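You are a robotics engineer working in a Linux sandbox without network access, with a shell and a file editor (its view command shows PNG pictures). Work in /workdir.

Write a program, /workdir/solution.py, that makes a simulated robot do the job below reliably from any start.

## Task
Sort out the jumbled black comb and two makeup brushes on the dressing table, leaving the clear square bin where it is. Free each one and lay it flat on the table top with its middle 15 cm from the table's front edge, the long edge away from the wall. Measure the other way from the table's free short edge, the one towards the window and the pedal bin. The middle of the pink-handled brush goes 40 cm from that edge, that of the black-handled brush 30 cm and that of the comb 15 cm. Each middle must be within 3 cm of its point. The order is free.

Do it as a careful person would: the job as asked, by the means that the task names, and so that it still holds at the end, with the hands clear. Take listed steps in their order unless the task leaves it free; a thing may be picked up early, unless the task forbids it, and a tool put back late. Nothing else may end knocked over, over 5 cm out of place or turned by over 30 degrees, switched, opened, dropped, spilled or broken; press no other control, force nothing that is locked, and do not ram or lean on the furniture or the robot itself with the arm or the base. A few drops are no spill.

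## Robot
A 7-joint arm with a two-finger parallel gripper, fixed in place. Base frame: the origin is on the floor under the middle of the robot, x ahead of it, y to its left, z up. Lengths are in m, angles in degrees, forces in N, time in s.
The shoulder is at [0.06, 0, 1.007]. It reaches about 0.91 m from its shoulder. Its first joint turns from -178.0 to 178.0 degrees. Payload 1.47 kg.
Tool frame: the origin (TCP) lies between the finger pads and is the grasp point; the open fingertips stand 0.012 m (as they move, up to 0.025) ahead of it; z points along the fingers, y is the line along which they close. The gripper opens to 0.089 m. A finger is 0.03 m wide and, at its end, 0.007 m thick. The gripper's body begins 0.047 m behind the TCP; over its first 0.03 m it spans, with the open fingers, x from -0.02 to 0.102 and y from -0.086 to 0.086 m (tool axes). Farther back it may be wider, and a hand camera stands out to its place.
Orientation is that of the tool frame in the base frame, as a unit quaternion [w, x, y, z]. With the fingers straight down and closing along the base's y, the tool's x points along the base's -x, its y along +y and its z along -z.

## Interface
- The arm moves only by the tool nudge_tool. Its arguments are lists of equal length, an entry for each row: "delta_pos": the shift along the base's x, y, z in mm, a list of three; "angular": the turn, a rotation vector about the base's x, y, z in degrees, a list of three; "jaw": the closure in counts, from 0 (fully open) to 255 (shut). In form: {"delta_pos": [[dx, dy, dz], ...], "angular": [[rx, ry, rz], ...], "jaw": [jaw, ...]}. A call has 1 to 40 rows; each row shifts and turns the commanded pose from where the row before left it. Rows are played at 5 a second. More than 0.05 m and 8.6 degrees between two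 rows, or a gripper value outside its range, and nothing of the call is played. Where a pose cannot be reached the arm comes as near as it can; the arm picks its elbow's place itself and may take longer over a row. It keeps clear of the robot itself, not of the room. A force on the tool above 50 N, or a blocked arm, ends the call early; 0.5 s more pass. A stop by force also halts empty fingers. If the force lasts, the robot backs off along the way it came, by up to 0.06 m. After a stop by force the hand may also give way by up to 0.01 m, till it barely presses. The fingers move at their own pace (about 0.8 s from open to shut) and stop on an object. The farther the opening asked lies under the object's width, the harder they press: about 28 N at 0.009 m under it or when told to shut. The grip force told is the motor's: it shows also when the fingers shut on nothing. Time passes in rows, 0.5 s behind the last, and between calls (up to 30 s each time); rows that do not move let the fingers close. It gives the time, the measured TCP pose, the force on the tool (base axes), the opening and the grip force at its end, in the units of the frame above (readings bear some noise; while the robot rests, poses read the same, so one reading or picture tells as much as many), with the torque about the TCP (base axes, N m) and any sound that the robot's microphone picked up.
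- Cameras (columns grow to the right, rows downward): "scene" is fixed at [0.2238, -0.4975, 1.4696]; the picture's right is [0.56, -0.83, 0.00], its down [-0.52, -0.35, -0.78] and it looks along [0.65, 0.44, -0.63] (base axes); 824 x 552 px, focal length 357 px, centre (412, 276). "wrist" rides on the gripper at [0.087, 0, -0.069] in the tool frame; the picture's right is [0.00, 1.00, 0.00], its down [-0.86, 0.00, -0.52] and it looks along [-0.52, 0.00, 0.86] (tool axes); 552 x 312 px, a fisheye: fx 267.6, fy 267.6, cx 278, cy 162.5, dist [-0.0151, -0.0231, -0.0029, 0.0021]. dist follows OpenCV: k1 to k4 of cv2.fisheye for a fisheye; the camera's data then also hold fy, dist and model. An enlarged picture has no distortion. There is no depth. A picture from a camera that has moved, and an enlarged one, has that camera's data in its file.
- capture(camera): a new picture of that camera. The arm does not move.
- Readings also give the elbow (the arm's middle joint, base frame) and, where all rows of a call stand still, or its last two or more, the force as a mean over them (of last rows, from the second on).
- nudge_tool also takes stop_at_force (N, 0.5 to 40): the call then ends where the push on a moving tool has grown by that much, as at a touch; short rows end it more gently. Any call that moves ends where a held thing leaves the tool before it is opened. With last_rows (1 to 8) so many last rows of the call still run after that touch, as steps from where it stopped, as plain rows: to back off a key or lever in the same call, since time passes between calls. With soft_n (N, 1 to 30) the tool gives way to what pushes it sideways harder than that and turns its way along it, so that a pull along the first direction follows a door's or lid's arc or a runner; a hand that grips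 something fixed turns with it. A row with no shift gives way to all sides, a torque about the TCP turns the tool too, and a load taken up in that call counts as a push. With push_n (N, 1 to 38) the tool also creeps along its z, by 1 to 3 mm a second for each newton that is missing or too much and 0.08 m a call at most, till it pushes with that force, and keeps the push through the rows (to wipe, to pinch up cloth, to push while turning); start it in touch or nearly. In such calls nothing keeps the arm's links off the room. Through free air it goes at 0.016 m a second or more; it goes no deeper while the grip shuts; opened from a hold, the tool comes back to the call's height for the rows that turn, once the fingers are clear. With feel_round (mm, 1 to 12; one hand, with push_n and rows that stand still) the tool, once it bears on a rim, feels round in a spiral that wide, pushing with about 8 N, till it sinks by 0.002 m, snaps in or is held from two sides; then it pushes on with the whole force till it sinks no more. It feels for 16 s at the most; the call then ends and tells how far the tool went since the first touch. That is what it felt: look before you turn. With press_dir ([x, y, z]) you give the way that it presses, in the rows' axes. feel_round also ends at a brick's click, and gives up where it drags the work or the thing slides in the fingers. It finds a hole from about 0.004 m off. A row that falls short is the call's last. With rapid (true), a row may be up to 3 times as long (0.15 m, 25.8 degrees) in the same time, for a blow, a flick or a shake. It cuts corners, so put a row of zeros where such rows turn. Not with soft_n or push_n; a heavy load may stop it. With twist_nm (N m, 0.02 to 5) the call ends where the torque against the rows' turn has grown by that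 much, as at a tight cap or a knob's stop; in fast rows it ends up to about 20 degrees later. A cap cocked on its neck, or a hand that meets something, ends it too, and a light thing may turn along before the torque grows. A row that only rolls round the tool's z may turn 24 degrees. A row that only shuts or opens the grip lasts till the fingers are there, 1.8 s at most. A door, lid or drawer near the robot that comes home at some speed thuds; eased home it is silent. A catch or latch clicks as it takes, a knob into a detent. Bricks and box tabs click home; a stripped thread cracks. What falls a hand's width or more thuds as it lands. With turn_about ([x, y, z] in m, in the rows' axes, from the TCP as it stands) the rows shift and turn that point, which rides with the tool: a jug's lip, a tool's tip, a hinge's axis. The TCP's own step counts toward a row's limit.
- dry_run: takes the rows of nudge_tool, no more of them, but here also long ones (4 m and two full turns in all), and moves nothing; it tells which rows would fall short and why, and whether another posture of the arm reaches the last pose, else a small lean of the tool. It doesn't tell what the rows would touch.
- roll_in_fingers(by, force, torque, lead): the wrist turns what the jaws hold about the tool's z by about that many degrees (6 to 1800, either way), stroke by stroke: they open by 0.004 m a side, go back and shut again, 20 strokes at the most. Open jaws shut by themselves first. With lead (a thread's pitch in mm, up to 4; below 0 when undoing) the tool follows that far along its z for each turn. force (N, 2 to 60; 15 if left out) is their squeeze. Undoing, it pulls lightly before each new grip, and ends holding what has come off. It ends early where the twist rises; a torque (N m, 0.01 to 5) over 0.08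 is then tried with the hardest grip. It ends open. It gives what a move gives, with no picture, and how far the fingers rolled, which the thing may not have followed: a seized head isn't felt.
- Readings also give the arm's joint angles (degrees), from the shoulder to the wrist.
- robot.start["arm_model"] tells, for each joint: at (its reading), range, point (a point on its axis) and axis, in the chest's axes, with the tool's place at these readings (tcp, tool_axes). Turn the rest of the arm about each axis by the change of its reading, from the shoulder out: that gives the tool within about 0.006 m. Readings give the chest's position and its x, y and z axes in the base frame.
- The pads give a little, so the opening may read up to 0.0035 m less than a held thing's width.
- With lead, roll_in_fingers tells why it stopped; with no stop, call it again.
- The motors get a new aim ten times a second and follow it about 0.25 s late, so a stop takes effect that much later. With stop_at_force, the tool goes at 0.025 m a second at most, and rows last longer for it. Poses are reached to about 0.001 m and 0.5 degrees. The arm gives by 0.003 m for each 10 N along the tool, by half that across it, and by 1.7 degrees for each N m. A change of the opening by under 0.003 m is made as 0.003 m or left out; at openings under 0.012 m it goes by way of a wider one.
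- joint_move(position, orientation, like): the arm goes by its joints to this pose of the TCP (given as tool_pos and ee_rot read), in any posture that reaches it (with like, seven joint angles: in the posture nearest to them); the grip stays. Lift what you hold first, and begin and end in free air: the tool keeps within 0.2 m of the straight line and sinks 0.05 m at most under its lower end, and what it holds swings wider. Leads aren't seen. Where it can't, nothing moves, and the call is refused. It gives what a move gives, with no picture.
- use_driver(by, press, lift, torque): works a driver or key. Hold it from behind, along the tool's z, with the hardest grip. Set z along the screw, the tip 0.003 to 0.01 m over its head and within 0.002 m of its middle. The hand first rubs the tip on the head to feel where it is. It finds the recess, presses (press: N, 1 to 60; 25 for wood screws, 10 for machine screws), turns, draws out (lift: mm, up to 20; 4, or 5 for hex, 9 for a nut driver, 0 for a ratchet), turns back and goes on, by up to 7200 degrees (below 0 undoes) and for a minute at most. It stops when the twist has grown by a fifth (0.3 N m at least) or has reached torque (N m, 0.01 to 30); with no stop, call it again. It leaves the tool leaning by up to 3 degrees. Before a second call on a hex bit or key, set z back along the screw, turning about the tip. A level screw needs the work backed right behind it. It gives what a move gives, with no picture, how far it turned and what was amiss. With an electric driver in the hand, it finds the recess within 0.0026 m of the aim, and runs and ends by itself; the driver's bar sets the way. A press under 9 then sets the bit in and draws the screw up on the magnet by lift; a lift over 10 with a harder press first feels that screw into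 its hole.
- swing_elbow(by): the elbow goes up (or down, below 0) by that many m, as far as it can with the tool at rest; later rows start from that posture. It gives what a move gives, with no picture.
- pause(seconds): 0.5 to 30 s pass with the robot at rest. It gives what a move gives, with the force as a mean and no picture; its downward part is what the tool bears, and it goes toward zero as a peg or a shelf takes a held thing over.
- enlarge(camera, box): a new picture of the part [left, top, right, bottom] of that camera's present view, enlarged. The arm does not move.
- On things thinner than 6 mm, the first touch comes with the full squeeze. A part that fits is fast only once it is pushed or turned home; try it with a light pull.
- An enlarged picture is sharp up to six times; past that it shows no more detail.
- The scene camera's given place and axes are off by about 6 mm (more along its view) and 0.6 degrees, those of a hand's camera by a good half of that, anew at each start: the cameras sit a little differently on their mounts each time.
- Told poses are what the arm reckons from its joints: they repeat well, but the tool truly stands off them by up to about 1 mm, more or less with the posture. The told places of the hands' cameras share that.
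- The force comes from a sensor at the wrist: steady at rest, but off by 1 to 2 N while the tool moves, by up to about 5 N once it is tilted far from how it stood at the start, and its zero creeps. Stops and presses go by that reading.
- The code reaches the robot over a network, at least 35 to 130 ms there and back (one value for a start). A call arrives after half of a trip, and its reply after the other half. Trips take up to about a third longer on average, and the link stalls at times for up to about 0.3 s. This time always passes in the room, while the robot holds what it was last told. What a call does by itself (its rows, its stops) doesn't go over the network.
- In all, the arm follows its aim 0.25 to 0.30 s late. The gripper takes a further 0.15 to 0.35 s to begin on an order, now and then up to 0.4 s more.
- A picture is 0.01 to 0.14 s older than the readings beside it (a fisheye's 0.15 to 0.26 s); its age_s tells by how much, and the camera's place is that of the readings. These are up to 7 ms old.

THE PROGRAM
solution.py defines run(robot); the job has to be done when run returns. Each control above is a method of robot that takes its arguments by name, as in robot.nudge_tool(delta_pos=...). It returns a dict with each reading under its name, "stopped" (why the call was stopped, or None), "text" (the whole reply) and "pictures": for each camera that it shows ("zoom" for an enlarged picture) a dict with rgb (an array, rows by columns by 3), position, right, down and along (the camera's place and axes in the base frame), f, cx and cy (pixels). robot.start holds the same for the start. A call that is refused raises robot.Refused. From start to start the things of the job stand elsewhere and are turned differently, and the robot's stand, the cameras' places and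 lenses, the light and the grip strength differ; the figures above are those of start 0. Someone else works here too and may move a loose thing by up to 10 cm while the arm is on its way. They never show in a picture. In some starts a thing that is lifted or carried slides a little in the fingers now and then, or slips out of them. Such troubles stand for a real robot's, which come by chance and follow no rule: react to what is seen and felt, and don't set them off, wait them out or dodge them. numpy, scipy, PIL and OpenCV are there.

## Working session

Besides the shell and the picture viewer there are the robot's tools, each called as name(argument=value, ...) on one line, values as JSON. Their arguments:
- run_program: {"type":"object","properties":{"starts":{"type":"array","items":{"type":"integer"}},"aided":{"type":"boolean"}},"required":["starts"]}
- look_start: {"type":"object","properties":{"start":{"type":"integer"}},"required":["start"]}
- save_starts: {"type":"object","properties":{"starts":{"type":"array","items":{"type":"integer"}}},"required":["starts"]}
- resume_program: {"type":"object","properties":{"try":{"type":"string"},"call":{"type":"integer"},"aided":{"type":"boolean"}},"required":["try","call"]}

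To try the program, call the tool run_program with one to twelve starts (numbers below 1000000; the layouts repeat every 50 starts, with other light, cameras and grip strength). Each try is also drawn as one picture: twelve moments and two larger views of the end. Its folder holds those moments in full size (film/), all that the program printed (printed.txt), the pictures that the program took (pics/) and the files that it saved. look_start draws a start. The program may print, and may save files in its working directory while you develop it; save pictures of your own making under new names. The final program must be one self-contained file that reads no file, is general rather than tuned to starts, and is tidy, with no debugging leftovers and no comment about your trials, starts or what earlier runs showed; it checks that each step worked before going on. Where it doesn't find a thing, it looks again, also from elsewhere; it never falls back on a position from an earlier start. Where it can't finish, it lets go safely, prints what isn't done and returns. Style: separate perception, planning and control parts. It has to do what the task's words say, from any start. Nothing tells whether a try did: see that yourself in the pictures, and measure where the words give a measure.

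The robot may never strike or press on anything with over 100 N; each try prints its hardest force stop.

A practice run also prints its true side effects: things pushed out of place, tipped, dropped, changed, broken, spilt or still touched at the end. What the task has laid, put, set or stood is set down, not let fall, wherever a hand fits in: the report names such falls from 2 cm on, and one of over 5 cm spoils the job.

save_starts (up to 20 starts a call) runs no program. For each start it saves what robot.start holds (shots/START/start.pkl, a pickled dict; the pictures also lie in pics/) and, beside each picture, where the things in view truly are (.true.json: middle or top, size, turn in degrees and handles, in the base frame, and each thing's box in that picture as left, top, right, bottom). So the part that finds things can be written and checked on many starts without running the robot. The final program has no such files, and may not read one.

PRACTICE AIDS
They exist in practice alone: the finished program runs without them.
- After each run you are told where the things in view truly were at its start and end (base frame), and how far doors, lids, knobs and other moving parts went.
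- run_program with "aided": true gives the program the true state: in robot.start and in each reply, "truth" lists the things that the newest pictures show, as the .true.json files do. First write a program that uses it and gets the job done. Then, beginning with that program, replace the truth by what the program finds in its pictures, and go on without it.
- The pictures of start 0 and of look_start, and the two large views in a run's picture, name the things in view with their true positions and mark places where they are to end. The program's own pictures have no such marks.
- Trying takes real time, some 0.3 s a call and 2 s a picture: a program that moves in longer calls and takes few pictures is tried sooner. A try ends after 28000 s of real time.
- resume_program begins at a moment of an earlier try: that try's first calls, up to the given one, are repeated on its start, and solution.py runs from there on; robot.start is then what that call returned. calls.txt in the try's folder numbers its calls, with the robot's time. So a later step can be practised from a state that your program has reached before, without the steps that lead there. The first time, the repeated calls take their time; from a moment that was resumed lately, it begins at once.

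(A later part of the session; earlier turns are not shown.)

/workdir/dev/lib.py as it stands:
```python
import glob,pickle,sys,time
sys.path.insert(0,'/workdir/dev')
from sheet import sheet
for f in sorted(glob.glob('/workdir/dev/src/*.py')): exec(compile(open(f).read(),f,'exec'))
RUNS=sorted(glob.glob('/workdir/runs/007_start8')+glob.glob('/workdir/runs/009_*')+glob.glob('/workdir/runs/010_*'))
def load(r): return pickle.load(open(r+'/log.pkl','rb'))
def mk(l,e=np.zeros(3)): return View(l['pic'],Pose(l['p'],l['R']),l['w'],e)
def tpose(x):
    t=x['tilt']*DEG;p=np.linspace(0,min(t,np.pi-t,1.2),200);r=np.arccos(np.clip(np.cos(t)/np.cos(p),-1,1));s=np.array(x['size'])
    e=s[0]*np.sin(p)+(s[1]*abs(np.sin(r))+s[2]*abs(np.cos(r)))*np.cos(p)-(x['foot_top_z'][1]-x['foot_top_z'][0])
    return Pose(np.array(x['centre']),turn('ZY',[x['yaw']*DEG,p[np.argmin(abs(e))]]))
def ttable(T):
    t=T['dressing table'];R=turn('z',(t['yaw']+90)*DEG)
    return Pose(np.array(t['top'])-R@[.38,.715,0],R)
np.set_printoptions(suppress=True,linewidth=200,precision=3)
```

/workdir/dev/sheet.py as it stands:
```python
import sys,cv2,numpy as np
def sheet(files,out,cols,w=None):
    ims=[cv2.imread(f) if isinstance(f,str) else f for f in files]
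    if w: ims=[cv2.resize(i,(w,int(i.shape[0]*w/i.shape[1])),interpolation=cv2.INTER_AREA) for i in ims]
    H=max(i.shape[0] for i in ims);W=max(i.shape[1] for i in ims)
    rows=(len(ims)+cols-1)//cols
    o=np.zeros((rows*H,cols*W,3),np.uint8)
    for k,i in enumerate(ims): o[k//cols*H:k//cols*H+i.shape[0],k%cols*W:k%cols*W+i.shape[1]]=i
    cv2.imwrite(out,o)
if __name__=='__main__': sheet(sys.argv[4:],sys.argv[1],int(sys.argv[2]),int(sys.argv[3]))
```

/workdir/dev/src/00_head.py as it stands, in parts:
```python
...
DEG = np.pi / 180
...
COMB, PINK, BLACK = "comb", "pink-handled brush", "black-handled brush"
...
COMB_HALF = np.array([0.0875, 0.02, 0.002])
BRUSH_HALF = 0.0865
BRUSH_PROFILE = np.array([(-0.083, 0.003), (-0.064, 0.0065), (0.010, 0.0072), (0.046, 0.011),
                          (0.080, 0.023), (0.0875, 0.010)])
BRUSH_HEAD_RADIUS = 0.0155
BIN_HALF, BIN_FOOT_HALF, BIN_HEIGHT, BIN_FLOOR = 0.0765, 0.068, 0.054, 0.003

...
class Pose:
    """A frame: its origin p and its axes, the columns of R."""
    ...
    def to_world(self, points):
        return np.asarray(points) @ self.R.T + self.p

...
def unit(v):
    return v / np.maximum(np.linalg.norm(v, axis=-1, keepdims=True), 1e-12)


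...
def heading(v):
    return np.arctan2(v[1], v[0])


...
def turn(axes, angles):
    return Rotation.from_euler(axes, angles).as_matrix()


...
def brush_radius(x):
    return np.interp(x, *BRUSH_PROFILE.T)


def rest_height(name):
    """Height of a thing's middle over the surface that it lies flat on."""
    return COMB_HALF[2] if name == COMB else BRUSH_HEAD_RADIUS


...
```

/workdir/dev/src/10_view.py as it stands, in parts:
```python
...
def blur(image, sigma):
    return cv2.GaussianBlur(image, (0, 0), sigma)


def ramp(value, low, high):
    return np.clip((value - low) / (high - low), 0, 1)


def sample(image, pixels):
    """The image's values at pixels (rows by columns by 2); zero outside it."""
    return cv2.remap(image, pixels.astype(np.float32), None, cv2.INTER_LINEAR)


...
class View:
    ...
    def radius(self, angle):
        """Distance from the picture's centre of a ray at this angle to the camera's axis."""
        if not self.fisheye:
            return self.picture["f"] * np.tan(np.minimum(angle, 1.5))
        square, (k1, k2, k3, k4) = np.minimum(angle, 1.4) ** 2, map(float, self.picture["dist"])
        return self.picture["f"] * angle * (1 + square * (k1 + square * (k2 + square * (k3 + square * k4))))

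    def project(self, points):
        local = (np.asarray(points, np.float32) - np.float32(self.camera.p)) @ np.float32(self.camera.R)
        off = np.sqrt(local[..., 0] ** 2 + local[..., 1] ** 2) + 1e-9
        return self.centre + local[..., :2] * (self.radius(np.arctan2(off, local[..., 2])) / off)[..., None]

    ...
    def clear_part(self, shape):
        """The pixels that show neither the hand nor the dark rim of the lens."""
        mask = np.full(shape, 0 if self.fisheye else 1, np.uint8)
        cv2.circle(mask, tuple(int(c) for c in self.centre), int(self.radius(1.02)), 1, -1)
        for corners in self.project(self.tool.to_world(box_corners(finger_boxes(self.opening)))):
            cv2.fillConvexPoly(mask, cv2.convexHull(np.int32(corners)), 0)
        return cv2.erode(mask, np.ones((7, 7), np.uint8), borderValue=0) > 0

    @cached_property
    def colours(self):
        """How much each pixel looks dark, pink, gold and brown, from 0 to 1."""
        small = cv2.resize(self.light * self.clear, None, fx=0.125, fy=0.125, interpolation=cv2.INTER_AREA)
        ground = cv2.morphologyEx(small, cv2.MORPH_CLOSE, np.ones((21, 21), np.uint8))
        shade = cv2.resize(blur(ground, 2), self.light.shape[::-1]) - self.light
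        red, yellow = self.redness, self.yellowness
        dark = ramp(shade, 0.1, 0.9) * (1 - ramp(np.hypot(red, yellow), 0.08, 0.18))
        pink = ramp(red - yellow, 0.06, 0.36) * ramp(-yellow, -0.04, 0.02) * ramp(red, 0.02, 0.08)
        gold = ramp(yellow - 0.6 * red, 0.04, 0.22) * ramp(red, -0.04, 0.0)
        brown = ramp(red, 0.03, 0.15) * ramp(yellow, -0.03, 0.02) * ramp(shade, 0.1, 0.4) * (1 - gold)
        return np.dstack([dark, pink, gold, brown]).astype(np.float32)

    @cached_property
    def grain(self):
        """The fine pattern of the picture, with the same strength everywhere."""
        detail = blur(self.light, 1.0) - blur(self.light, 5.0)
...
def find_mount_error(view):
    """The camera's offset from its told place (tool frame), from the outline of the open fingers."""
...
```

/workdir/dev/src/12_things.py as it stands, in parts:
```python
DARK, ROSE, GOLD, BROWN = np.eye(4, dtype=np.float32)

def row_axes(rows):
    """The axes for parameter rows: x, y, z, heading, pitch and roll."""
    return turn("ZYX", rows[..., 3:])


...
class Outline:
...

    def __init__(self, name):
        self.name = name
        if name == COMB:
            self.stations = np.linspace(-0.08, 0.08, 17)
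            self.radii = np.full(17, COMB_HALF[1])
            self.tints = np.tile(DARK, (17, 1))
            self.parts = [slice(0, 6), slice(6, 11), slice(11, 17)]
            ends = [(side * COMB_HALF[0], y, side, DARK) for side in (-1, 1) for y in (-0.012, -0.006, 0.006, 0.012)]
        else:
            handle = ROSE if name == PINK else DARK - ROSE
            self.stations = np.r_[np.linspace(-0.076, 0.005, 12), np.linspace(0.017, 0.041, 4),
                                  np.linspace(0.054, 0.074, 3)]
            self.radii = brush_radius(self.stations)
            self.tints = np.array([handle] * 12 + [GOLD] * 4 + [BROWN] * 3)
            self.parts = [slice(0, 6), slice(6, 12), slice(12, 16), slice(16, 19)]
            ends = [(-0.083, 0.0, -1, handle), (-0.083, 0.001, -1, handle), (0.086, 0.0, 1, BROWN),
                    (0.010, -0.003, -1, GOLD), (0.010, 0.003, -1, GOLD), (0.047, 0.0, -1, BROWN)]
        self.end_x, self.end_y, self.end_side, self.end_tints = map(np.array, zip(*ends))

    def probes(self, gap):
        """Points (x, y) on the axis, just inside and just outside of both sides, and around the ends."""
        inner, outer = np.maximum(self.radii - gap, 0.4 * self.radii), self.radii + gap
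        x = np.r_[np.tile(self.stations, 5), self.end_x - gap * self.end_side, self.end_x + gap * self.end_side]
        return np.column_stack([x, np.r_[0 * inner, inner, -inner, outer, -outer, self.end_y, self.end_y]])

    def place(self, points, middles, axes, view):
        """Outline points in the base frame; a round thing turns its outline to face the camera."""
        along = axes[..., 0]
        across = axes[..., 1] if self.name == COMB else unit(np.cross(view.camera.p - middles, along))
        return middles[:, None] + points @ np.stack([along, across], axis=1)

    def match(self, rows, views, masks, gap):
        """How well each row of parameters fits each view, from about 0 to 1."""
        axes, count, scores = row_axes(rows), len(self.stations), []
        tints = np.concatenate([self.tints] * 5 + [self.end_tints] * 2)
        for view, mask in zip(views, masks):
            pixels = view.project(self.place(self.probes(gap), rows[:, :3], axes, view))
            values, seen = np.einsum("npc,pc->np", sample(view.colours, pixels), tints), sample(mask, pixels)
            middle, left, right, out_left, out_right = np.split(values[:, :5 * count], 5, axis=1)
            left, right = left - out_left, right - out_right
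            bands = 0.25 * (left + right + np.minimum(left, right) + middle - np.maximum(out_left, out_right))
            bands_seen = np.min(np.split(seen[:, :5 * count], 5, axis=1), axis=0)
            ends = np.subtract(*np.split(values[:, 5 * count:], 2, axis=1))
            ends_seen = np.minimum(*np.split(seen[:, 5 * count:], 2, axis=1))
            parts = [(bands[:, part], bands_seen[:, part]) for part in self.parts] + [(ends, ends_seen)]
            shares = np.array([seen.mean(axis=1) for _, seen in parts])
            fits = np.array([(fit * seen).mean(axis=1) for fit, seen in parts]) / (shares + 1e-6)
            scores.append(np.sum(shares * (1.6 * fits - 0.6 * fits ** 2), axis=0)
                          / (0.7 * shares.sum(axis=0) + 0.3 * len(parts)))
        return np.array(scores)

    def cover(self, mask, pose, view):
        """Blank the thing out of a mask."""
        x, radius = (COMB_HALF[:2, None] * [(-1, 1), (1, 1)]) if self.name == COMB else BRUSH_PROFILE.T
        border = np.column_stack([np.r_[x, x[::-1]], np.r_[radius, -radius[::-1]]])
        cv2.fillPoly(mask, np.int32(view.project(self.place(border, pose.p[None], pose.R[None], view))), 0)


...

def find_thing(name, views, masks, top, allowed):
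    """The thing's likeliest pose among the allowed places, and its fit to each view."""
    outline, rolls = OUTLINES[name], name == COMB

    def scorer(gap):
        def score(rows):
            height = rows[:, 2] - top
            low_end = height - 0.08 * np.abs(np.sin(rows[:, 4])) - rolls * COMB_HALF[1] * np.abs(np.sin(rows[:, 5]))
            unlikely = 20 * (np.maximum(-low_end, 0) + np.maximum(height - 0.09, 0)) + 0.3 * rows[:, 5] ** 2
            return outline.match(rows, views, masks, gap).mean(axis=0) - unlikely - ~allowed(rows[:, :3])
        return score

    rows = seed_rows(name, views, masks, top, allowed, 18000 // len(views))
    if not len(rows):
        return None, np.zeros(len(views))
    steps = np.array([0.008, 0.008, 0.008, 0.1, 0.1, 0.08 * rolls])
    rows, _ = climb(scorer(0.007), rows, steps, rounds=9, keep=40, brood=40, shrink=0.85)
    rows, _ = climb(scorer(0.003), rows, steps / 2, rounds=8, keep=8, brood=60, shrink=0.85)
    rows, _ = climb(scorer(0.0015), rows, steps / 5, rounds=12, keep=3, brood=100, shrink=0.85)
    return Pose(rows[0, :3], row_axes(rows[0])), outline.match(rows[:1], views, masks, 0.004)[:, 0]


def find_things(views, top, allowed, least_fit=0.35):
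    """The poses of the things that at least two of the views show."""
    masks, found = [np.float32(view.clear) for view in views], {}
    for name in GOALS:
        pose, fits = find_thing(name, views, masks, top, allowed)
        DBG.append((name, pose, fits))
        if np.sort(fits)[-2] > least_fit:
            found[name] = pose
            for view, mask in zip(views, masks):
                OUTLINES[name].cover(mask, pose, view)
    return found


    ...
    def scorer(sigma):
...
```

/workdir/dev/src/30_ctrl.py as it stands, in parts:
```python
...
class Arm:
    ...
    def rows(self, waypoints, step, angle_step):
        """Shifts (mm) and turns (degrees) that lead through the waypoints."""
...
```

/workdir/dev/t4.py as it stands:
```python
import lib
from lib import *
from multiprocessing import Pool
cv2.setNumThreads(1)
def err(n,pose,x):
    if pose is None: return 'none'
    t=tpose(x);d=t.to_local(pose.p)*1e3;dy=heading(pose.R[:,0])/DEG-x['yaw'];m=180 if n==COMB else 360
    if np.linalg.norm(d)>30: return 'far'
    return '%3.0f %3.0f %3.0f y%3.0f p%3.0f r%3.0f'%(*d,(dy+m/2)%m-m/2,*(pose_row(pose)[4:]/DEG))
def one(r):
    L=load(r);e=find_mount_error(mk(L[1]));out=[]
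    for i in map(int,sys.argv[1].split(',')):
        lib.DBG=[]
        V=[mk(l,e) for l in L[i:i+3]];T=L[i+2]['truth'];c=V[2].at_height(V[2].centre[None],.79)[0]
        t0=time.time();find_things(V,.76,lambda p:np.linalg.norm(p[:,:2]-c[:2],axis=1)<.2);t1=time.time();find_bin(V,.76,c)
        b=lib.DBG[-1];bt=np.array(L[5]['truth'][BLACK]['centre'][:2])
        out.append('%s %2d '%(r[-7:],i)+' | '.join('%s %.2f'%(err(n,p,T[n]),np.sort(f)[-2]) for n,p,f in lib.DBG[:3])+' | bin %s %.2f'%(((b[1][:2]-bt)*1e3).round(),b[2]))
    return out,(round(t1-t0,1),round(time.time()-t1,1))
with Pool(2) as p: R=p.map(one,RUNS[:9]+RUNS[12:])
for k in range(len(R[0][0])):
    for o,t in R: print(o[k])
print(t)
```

```bash
cd /workdir/dev; python3 - <<'E'
import re
s=open('src/00_head.py').read()
a=s.index('BRUSH_PROFILE =');b=s.index('BRUSH_HEAD_RADIUS =')
s=s[:a]+'''BRUSH_PROFILE = np.array([(-0.0865, 0.003), (-0.0675, 0.0065), (0.0065, 0.0072), (0.0425, 0.011),
                          (0.0765, 0.023), (0.084, 0.010)])
'''+s[b:]
open('src/00_head.py','w').write(s)
s=open('src/12_things.py').read()
s=s.replace("np.linspace(-0.076, 0.005, 12), np.linspace(0.017, 0.041, 4)","np.linspace(-0.08, 0.002, 12), np.linspace(0.013, 0.037, 4)").replace("np.linspace(0.054, 0.074, 3)","np.linspace(0.05, 0.07, 3)")
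s=s.replace("""[(-0.083, 0.0, -1, handle), (-0.083, 0.001, -1, handle), (0.086, 0.0, 1, BROWN),
                    (0.010, -0.003, -1, GOLD), (0.010, 0.003, -1, GOLD), (0.047, 0.0, -1, BROWN)]""","""[(-BRUSH_HALF, 0.0, -1, handle), (0.0065, -0.003, -1, GOLD), (0.0065, 0.003, -1, GOLD),
                    (0.043, -0.004, -1, BROWN), (0.043, 0.004, -1, BROWN), (0.083, 0.0, 1, BROWN)]""")
s=s.replace("""            left, right = left - out_left, right - out_right
""","""            left, right = (np.tanh(edge / (0.25 + 60 * gap)) for edge in (left - out_left, right - out_right))
""")
s=s.replace("scorer(0.0015)","scorer(0.0012)").replace("allowed, least_fit=0.35)","allowed)").replace("> least_fit:","> LEAST_FIT[name]:")
s=s.replace("\n\n\ndef row_axes","\nLEAST_FIT = {COMB: 0.58, PINK: 0.5, BLACK: 0.42}\n\n\ndef row_axes")
open('src/12_things.py','w').write(s)
s=open('src/10_view.py').read()
s=s.replace("""        shade = cv2.resize(blur(ground, 2), self.light.shape[::-1]) - self.light
""","""        glint = cv2.getStructuringElement(cv2.MORPH_ELLIPSE, (3, 3) if self.fisheye else (9, 9))
        matt = cv2.morphologyEx(self.light, cv2.MORPH_OPEN, glint)
        shade = cv2.resize(blur(ground, 2), self.light.shape[::-1]) - matt
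""").replace("ramp(shade, 0.1, 0.9)","ramp(shade, 0.1, 1.1)")
open('src/10_view.py','w').write(s)
E
OMP_NUM_THREADS=1 python3 t4.py 5,11,23 | cut -c1-140 | awk 'NR%11==1||NR%11==2||NR%11==7||NR%11==9||NR%11==10||NR%11==0'
cat > t5.py <<'E'
from lib import *
ims=[];ims2=[]
for r,i in [(0,11),(12,13),(1,23),(1,24),(1,25)]:
    L=load(RUNS[r]);v=mk(L[i]);c=np.int32(v.project(L[i]['truth'][BLACK]['centre']));sl=np.s_[max(0,c[1]-150):c[1]+150,c[0]-150:c[0]+150]
    ims.append(L[i]['pic']['rgb'][sl][...,::-1]);ims2.append(np.uint8((v.colours@np.array([[255,255,255],[200,0,255],[0,255,255],[0,60,200]])).clip(0,255))[sl])
sheet(ims+ims2,'a.png',5)
E
python3 t5.py
```

```text
_start8  5   1   1   0 y  0 p  1 r -1 0.80 |  -1   2  -2 y -1 p  7 r  0 0.65 |   1   0  -0 y -1 p -5 r  0 0.41 | bin [ 0. -0.] 0.45
_start0  5   2   2   0 y  0 p  0 r  1 0.83 |  -3   3  -4 y -2 p  9 r  0 0.66 |   1   1   1 y -1 p -6 r  0 0.43 | bin [0. 2.] 0.35
_start3  5   0  -1  -1 y -0 p -2 r -1 0.70 |   1   2  -0 y -1 p  4 r  0 0.71 |   0  -3   0 y -2 p -5 r -0 0.47 | bin [-1. -2.] 0.50
_start9  5   1   0  -0 y -0 p  1 r -0 0.78 |  -1   2  -5 y -2 p  8 r  0 0.70 |   1   0  -2 y -1 p -4 r  0 0.46 | bin [-0. -1.] 0.45
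_start5  5   2  -0   0 y -0 p -1 r  1 0.85 |  -1   4  -4 y -2 p  8 r  0 0.70 |   2  -1   1 y -2 p -6 r  0 0.43 | bin [ 1. -0.] 0.48
_start7  5   1   1  -0 y  0 p -1 r  1 0.83 |  -1   2  -3 y -2 p  7 r  0 0.71 |   1  -0  -0 y -1 p -5 r  0 0.37 | bin [ 0. -0.] 0.48
_start8 11 far 0.39 |  -1   1  -3 y -2 p  9 r  0 0.83 |   4   3  -4 y -3 p-10 r  0 0.67 | bin [ 0. -0.] 0.47
_start0 11 far 0.33 |   3   2  -1 y -2 p  5 r  0 0.90 |   0   3  -3 y -0 p -4 r  0 0.73 | bin [1. 1.] 0.43
_start3 11 far 0.23 |   2   2  -4 y -2 p  9 r  0 0.83 |   1  -1  -5 y -0 p -3 r  0 0.82 | bin [-1. -2.] 0.56
_start9 11 far 0.30 |  -0   2  -4 y -2 p  8 r  0 0.84 |   1   1  -5 y -0 p -3 r  0 0.84 | bin [-0. -1.] 0.52
_start5 11 far 0.32 |   0   4  -3 y -2 p  9 r  0 0.83 |   5   1  -5 y -1 p -5 r -0 0.72 | bin [ 1. -0.] 0.58
_start7 11 far 0.29 |   0   1  -4 y -2 p  9 r -0 0.83 |   4   1  -5 y -3 p-10 r -0 0.68 | bin [-0. -0.] 0.57
_start8 23   3   4  -0 y  0 p -0 r  5 0.91 |  -0   1  -4 y -0 p -4 r  0 0.72 |   5   1  -4 y -2 p -6 r  0 0.72 | bin [-271. -277.] 0.03
_start0 23   3   4  -0 y -0 p -0 r -6 0.90 |   2   2  -2 y -2 p -5 r  0 0.85 |   7   2  -3 y -4 p -6 r  0 0.70 | bin [ 121. -320.] 0.04
_start3 23  -1   2  -1 y -0 p  0 r -2 0.87 |   5   3  -3 y -1 p -5 r -0 0.86 |   3  -1  -4 y  0 p -5 r  0 0.76 | bin [  40. -397.] 0.02
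_start9 23  -0   3  -1 y -0 p  0 r  2 0.89 |   4   4  -3 y  0 p -7 r  0 0.84 |   0   2  -8 y -2 p -6 r  0 0.74 | bin [ 155. -121.] 0.04
_start5 23   1   1  -0 y -1 p -0 r  6 0.91 |   3   5  -2 y -0 p -7 r  0 0.89 |   3   0  -5 y -2 p -8 r  0 0.80 | bin [  91. -296.] 0.03
_start7 23   0   3  -0 y -0 p  0 r -4 0.88 |   5   3  -2 y -0 p -6 r -0 0.73 |   3   2  -5 y -4 p -6 r  0 0.71 | bin [ 202. -240.] 0.05
(2.3, 0.2)
```

View /workdir/dev/a.png

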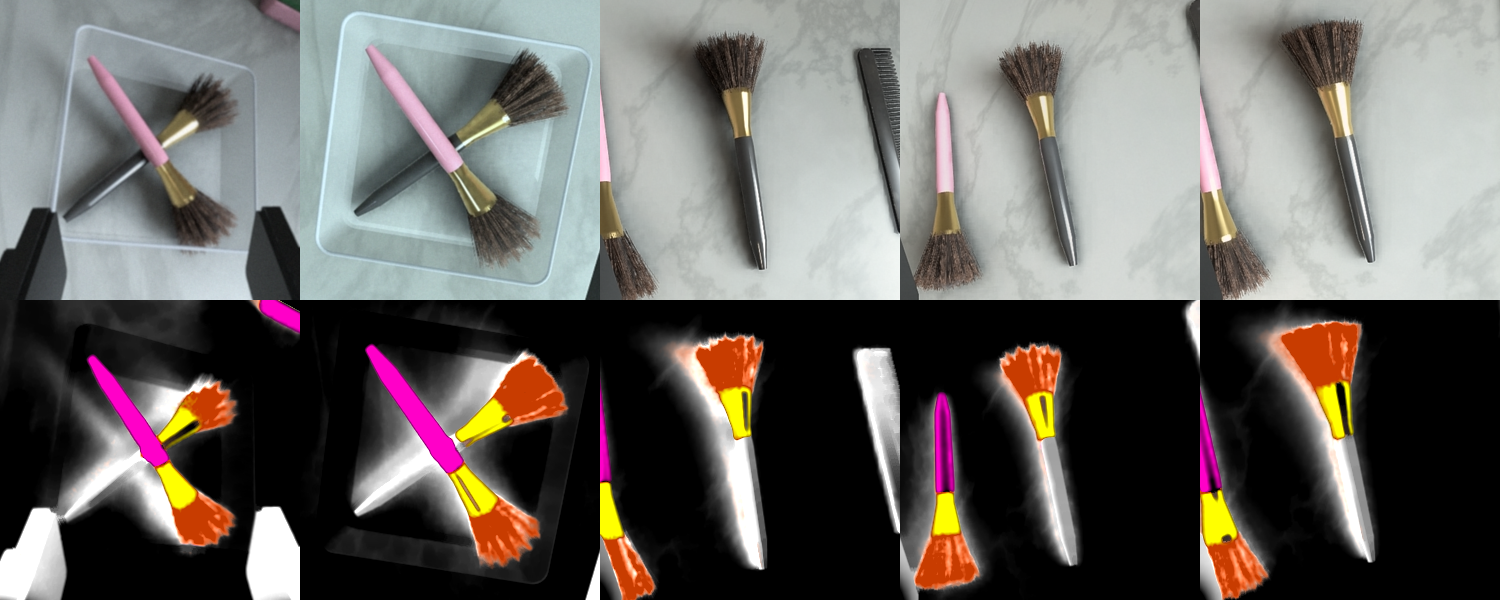

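```bash
cd /workdir/dev; python3 - <<'E'
s=open('src/12_things.py').read()
s=s.replace("""            left, right = (np.tanh(edge / (0.25 + 60 * gap)) for edge in (left - out_left, right - out_right))
""","""            left, right = left - out_left, right - out_right
""")
s=s.replace('''    def cover(self''','''    def crispness(self, rows, views, masks):
        """How much of the outline falls on sharp edges, which tell a dark thing from its shadow."""
        axes, border = row_axes(rows), self.probes(0.0)[3 * len(self.stations):]
        return np.mean([sample(view.edges * mask, view.project(self.place(border, rows[:, :3], axes, view))).mean(axis=1)
                        for view, mask in zip(views, masks)], axis=0)

    def cover(self''')
s=s.replace("def scorer(gap):","def scorer(gap, sharp=0.0):")
s=s.replace("""            return outline.match(rows, views, masks, gap).mean(axis=0) - unlikely - ~allowed(rows[:, :3])
""","""            fit = outline.match(rows, views, masks, gap).mean(axis=0)
            if sharp:
                fit += sharp * outline.crispness(rows, views, masks)
            return fit - unlikely - ~allowed(rows[:, :3])
""")
s=s.replace("np.maximum(-low_end, 0)","np.maximum(0.002 - low_end, 0)")
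s=s.replace("scorer(0.0012), rows, steps / 5, rounds=12, keep=3, brood=100","scorer(0.0015, 1.5), rows, steps / 3, rounds=16, keep=6, brood=100")
s=s.replace("{COMB: 0.58, PINK: 0.5, BLACK: 0.42}","{COMB: 0.48, PINK: 0.5, BLACK: 0.3}")
open('src/12_things.py','w').write(s)
s=open('src/10_view.py').read()
s=s.replace("ramp(shade, 0.1, 1.1)","ramp(shade, 0.1, 0.9)").replace("(3, 3) if self.fisheye else (9, 9)","(3, 3) if self.fisheye else (5, 5)")
s=s.replace('''    @cached_property
    def grain''','''    @cached_property
    def edges(self):
        """How much each pixel lies on a sharp change of brightness or colour, from 0 to 1."""
        slope = np.linalg.norm([np.gradient(layer) for layer in (self.light, 2 * self.redness, 2 * self.yellowness)],
                               axis=(0, 1))
        return ramp(slope / (blur(slope, 2.5) + 0.01), 0.5, 2.0)

    @cached_property
    def grain''')
open('src/10_view.py','w').write(s)
E
OMP_NUM_THREADS=1 python3 t4.py 5,11,17,23 | cut -c1-115 | awk 'NR%11==1||NR%11==2||NR%11==7||NR%11==9||NR%11==10||NR%11==0'
```

```text
_start8  5   1   1  -1 y  0 p -1 r -1 0.75 |  -1   1  -4 y -2 p  8 r -0 0.70 |   1  -0  -0 y -1 p -5 r  0 0.33 | bi
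_start0  5   2   2   0 y  0 p -0 r -1 0.78 |  -3   3  -4 y -2 p  8 r  0 0.70 |   1   1   1 y -1 p -5 r  0 0.34 | bi
_start3  5  -1  -1  -1 y -0 p  1 r  2 0.68 |   1   2  -3 y -2 p  8 r  0 0.71 |   1  -2  -1 y -2 p -5 r  0 0.46 | bi
_start9  5   1   0  -0 y -0 p  1 r  1 0.73 |  -1   2  -4 y -2 p  7 r  0 0.69 |   0  -1  -0 y -1 p -5 r -0 0.38 | bi
_start5  5   2  -0   0 y -0 p  0 r  1 0.81 |  -1   4  -4 y -2 p  8 r  0 0.70 |   3  -1   0 y -1 p -4 r  0 0.33 | bi
_start7  5   1   0  -0 y -0 p -1 r -2 0.78 |  -1   2  -5 y -2 p  8 r  0 0.70 |   2  -0  -1 y -1 p -4 r -0 0.30 | bi
_start8 11 far 0.38 |   4   1  -1 y -2 p  4 r  0 0.92 |   4   2  -4 y -0 p -1 r -0 0.66 | bin [ 0. -0.] 0.47
_start0 11 far 0.28 |   3   3  -2 y -2 p  5 r  0 0.91 |   4   2   0 y -0 p -2 r  0 0.64 | bin [1. 1.] 0.43
_start3 11 far 0.26 |   6   1  -0 y -2 p  4 r  0 0.91 |   1   0  -8 y -2 p -7 r  0 0.77 | bin [-1. -2.] 0.56
_start9 11 far 0.25 |   5   2  -2 y -2 p  5 r  0 0.94 |   2   1  -6 y -1 p -5 r  0 0.70 | bin [-0. -1.] 0.52
_start5 11 far 0.33 |   5   4  -1 y -2 p  5 r  0 0.92 |   5   0  -2 y -0 p -1 r -0 0.66 | bin [ 1. -0.] 0.58
_start7 11 far 0.32 |   0   1  -5 y -2 p  9 r  0 0.83 |   3  -0  -0 y -0 p -2 r  0 0.64 | bin [-0. -0.] 0.57
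_start8 17 far 0.39 | far 0.37 |   4   1  -2 y  0 p -2 r  0 0.77 | bin [ 0. -0.] 0.44
_start0 17 far 0.39 |  -2  -0  -5 y -2 p -5 r  0 0.54 |   4   3  -4 y -0 p -4 r -0 0.74 | bin [1. 1.] 0.36
_start3 17 far 0.23 | far 0.29 |   2  -1  -6 y -1 p -5 r -0 0.83 | bin [-1. -1.] 0.57
_start9 17 far 0.30 |   0   1  -5 y -1 p -4 r  0 0.99 |   2   1  -6 y -0 p -5 r  0 0.80 | bin [-0. -0.] 0.57
_start5 17 far 0.33 |  -1   1  -3 y -2 p -5 r  0 0.56 |   5   0  -2 y -0 p -1 r  0 0.78 | bin [ 1. -0.] 0.62
_start7 17 far 0.39 |   3   1  -5 y -1 p -3 r  0 0.73 |   3   0  -3 y -0 p -6 r  0 0.73 | bin [ 0. -0.] 0.62
_start8 23   2   4  -1 y  0 p  0 r -7 0.91 |   4   1  -3 y  0 p -6 r  0 0.76 |   5   0  -4 y -2 p -6 r  0 0.59 | bi
_start0 23   4   3  -1 y -0 p -0 r  8 0.90 |   2   3  -1 y -0 p -7 r  0 0.84 |   6   1  -3 y -1 p -6 r  0 0.50 | bi
_start3 23  -1   2  -1 y -0 p  0 r -1 0.87 |   4   2  -4 y -2 p -4 r  0 0.86 |   3  -0  -6 y -2 p -6 r  0 0.66 | bi
_start9 23  -0   3  -2 y -0 p -0 r -7 0.92 |   2   2  -5 y -1 p -5 r -0 0.82 |   4   1  -5 y -0 p -6 r  0 0.58 | bi
_start5 23   1   1  -0 y -1 p  0 r -7 0.92 |   2   4  -3 y -1 p -6 r  0 0.89 |   5  -0  -3 y -0 p -5 r  0 0.55 | bi
_start7 23   0   3  -1 y -0 p -0 r  7 0.88 |   4   3  -3 y -1 p -5 r  0 0.71 |   4   1  -3 y -1 p -5 r  0 0.49 | bi
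(2.9, 0.2)
```

```bash
cd /workdir/dev; cat > t6.py <<'E'
import lib
from lib import *
x,y=np.meshgrid(np.arange(-.1,.1,.0002),np.arange(-.03,.03,.0002));acc={}
for r in RUNS[:9]+RUNS[12:]:
    L=load(r);e=find_mount_error(mk(L[1]))
    for i in (11,12,13):
        v=mk(L[i],e);t=tpose(L[i]['truth'][PINK]);p=Pose(t.to_world([0,.002,-.0043]),turn('ZY',[heading(t.R[:,0])-2*DEG,8*DEG]))
        px=v.project(OUTLINES[PINK].place(np.c_[x.ravel(),y.ravel()],p.p[None],p.R[None],v)).reshape(*x.shape,2)
        c=sample(v.colours,px);w=c[...,1]>.5;dx,dy=x[w].mean()+.037,y[w].mean()
        px=v.project(OUTLINES[PINK].place(np.c_[x.ravel()+dx,y.ravel()+dy],p.p[None],p.R[None],v)).reshape(*x.shape,2)
        acc.setdefault(i,[]).append((sample(L[i]['pic']['rgb'],px),sample(v.edges,px),dx,unit(v.camera.p-p.p)@p.R[:,0]))
ims=[]
for i,a in acc.items():
    print(i,np.mean([k[2] for k in a]),np.mean([k[3] for k in a]))
    im=np.uint8(np.mean([k[0] for k in a],0))[...,::-1].copy()
    for j in range(0,1000,50): im[::4,j]=(0,255,0);cv2.putText(im,str(j//5-100),(j,12),0,.4,(0,0,255))
    for j in range(0,300,50): im[j,::4]=(0,255,0)
    ims.append(im)
sheet(ims,'a.png',1)
E=np.mean([k[1] for a in acc.values() for k in a],0);E=(E+E[::-1])[150:]
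print([(j//5-100,round((10+E[10:,j-5:j+5].mean(1).argmax())/5,1).item()) for j in range(75,900,40)])
E
python3 t6.py
```

```text
11 0.003442641056992103 -0.10585329018433766
12 0.0029492745174043533 0.25708775009969814
13 0.0036825596513971564 -0.22672150869988011
[(-85, 3.6), (-77, 4.8), (-69, 6.0), (-61, 6.2), (-53, 6.2), (-45, 6.4), (-37, 6.6), (-29, 6.8), (-21, 7.0), (-13, 7.2), (-5, 7.2), (3, 7.2), (11, 6.4), (19, 7.2), (27, 8.6), (35, 10.2), (43, 13.2), (51, 16.2), (59, 19.2), (67, 22.8), (75, 25.6)]
```

View /workdir/dev/a.png

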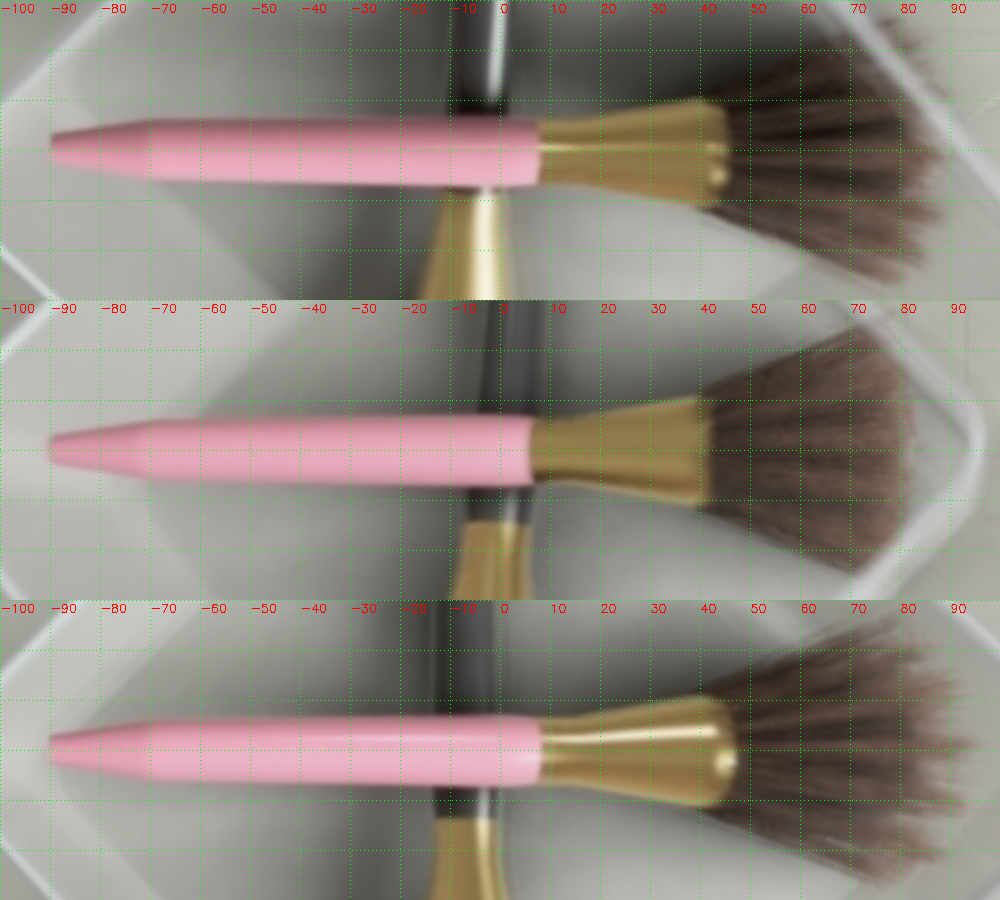

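```bash
cd /workdir/dev; python3 - <<'E'
s=open('src/00_head.py').read()
a=s.index('BRUSH_PROFILE =');b=s.index('BIN_HALF, BIN_FOOT')
s=s[:a]+'''BRUSH_PROFILE = np.array([(-0.0865, 0.003), (-0.067, 0.006), (-0.010, 0.0071), (0.008, 0.0071), (0.016, 0.0064),
                          (0.043, 0.011), (0.077, 0.025), (0.0865, 0.010)])  # (x, radius)
FERRULE = (0.010, 0.046)
BRUSH_HEAD_RADIUS = 0.0155  # of the bristles' firm core
BRUSH_REST_HEIGHT, BRUSH_REST_PITCH = 0.011, -3.5 * DEG  # lying on its head and its handle's end
'''+s[b:]
s=s.replace("return COMB_HALF[2] if name == COMB else BRUSH_HEAD_RADIUS\n",'''return COMB_HALF[2] if name == COMB else BRUSH_REST_HEIGHT


def rest_pitch(name):
    return 0.0 if name == COMB else BRUSH_REST_PITCH
''')
open('src/00_head.py','w').write(s)
s=open('src/12_things.py').read()
a=s.index('    def __init__(self, name)');b=s.index('    def match(')
s=s[:a]+'''    def __init__(self, name):
        self.name = name
        if name == COMB:
            self.stations = np.linspace(-0.08, 0.08, 17)
            self.radii = np.full(17, COMB_HALF[1])
            self.tints = np.tile(DARK, (17, 1))
            self.parts = [slice(0, 6), slice(6, 11), slice(11, 17)]
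            ends = [((side * COMB_HALF[0], y, 0), side, DARK) for side in (-1, 1) for y in (-0.012, -0.007, 0.007, 0.012)]
        else:
            handle = ROSE if name == PINK else DARK - ROSE
            self.stations = np.r_[np.linspace(-0.08, 0.004, 12), np.linspace(0.016, 0.039, 4),
                                  np.linspace(0.052, 0.07, 3)]
            self.radii = brush_radius(self.stations)
            self.tints = np.array([handle] * 12 + [GOLD] * 4 + [BROWN] * 3)
            self.parts = [slice(0, 6), slice(6, 12), slice(12, 16), slice(16, 19)]
            ends = [end for y in (-1, 1) for end in (((-BRUSH_HALF, 0.001 * y, 0), -1, handle),
                                                     ((FERRULE[0], 0.0035 * y, 0.0055), -1, GOLD),
                                                     ((FERRULE[1], 0.004 * y, 0.008), -1, BROWN))]
        self.ends, self.end_sides, self.end_tints = map(np.array, zip(*ends))

    def probes(self, gap):
        """Points on the axis, just inside and just outside of both sides, and around the ends."""
        inner, outer = np.maximum(self.radii - gap, 0.4 * self.radii), self.radii + gap
        x, beyond = np.tile(self.stations, 5), np.outer(self.end_sides, (gap, 0, 0))
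        bands = np.column_stack([x, np.r_[0 * inner, inner, -inner, outer, -outer], 0 * x])
        return np.concatenate([bands, self.ends - beyond, self.ends + beyond])

    def place(self, points, middles, axes, view):
        """Outline points in the base frame; a round thing turns its outline to face the camera."""
        along = axes[..., 0]
        across = axes[..., 1] if self.name == COMB else unit(np.cross(view.camera.p - middles, along))
        return middles[:, None] + points @ np.stack([along, across, np.cross(along, across)], axis=1)

'''+s[b:]
s=s.replace("np.r_[radius, -radius[::-1]]])","np.r_[radius, -radius[::-1]], np.zeros(2 * len(x))])")
open('src/12_things.py','w').write(s)
E
OMP_NUM_THREADS=1 python3 t4.py 5,11,17,23 | cut -c1-112 | awk 'NR%11==1||NR%11==2||NR%11==7||NR%11==10||NR%11==0'
```

```text
_start8  5   1   1  -0 y  0 p -1 r -1 0.75 |  -1   1  -3 y -2 p  8 r  0 0.77 |   1   1  -4 y -0 p -4 r  0 0.32 |
_start0  5   2   2   0 y  0 p -0 r -1 0.78 |  -3   3  -4 y -2 p  8 r  0 0.75 |   1   2  -3 y -0 p -4 r  0 0.33 |
_start3  5  -1  -1  -1 y -0 p -1 r -2 0.68 |   2   2  -2 y -2 p  7 r -0 0.78 |   0  -2  -3 y -1 p -4 r  0 0.44 |
_start5  5   2  -0   0 y -0 p -0 r -1 0.80 |  -0   4  -3 y -2 p  7 r  0 0.77 |   2   0  -4 y -1 p -3 r -0 0.32 |
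_start7  5   1   0  -0 y  0 p -1 r -1 0.78 |  -1   2  -4 y -2 p  8 r  0 0.76 |   1   0  -4 y -0 p -4 r -0 0.30 |
_start8 11 far 0.39 |  -0   1  -3 y -2 p  9 r  0 1.00 |   1   1  -3 y -0 p -4 r -0 0.66 | bin [ 0. -0.] 0.47
_start0 11 far 0.29 |  -2   3  -4 y -2 p  8 r  0 0.98 |   0   2  -3 y -0 p -4 r  0 0.65 | bin [1. 1.] 0.43
_start3 11 far 0.27 |   2   2  -3 y -2 p  8 r  0 1.00 |  -0  -1  -4 y -0 p -4 r  0 0.76 | bin [-1. -2.] 0.56
_start5 11 far 0.33 |   0   4  -3 y -2 p  8 r -0 1.00 |   2   0  -2 y -1 p -4 r  0 0.65 | bin [ 1. -0.] 0.58
_start7 11 far 0.33 |   0   1  -4 y -2 p  8 r  0 0.97 |   0   0  -3 y -0 p -4 r  0 0.66 | bin [-0. -0.] 0.57
_start8 17 far 0.39 | far 0.38 |   1   1  -4 y -0 p -4 r  0 0.74 | bin [ 0. -0.] 0.44
_start0 17 far 0.36 |  -2   0  -7 y -1 p -3 r  0 0.59 |   1   3  -3 y -0 p -4 r  0 0.78 | bin [1. 1.] 0.36
_start3 17 far 0.26 | far 0.28 |  -0  -1  -4 y -0 p -3 r  0 0.82 | bin [-1. -1.] 0.57
_start5 17 far 0.35 |  -0   1  -5 y -2 p -3 r  0 0.60 |   2   1  -3 y -1 p -4 r  0 0.77 | bin [ 1. -0.] 0.62
_start7 17 far 0.35 |   1   1  -5 y -1 p -4 r -0 0.76 |   0   0  -3 y -0 p -4 r  0 0.77 | bin [ 0. -0.] 0.62
_start8 23   2   4  -1 y  0 p  0 r  7 0.91 |   1   1  -5 y -1 p -3 r  0 0.80 |   2  -1  -4 y  2 p -4 r  0 0.55 |
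_start0 23   4   4  -1 y -0 p  0 r  8 0.91 |  -1   2  -4 y -2 p -3 r  0 0.86 |   3   1  -4 y -1 p -4 r  0 0.56 |
_start3 23  -1   2  -2 y -0 p  0 r -1 0.87 |   1   2  -4 y -2 p -3 r  0 0.89 |  -0  -1  -5 y  1 p -4 r  0 0.73 |
_start5 23   1   1  -0 y -1 p  0 r  7 0.92 |  -1   3  -4 y -2 p -3 r  0 0.92 |   2  -1  -4 y -1 p -4 r  0 0.63 |
_start7 23   1   3  -1 y -0 p  0 r -7 0.87 |   1   3  -4 y -2 p -4 r  0 0.76 |   0   1  -5 y -1 p -4 r  0 0.56 |
(2.7, 0.2)
```

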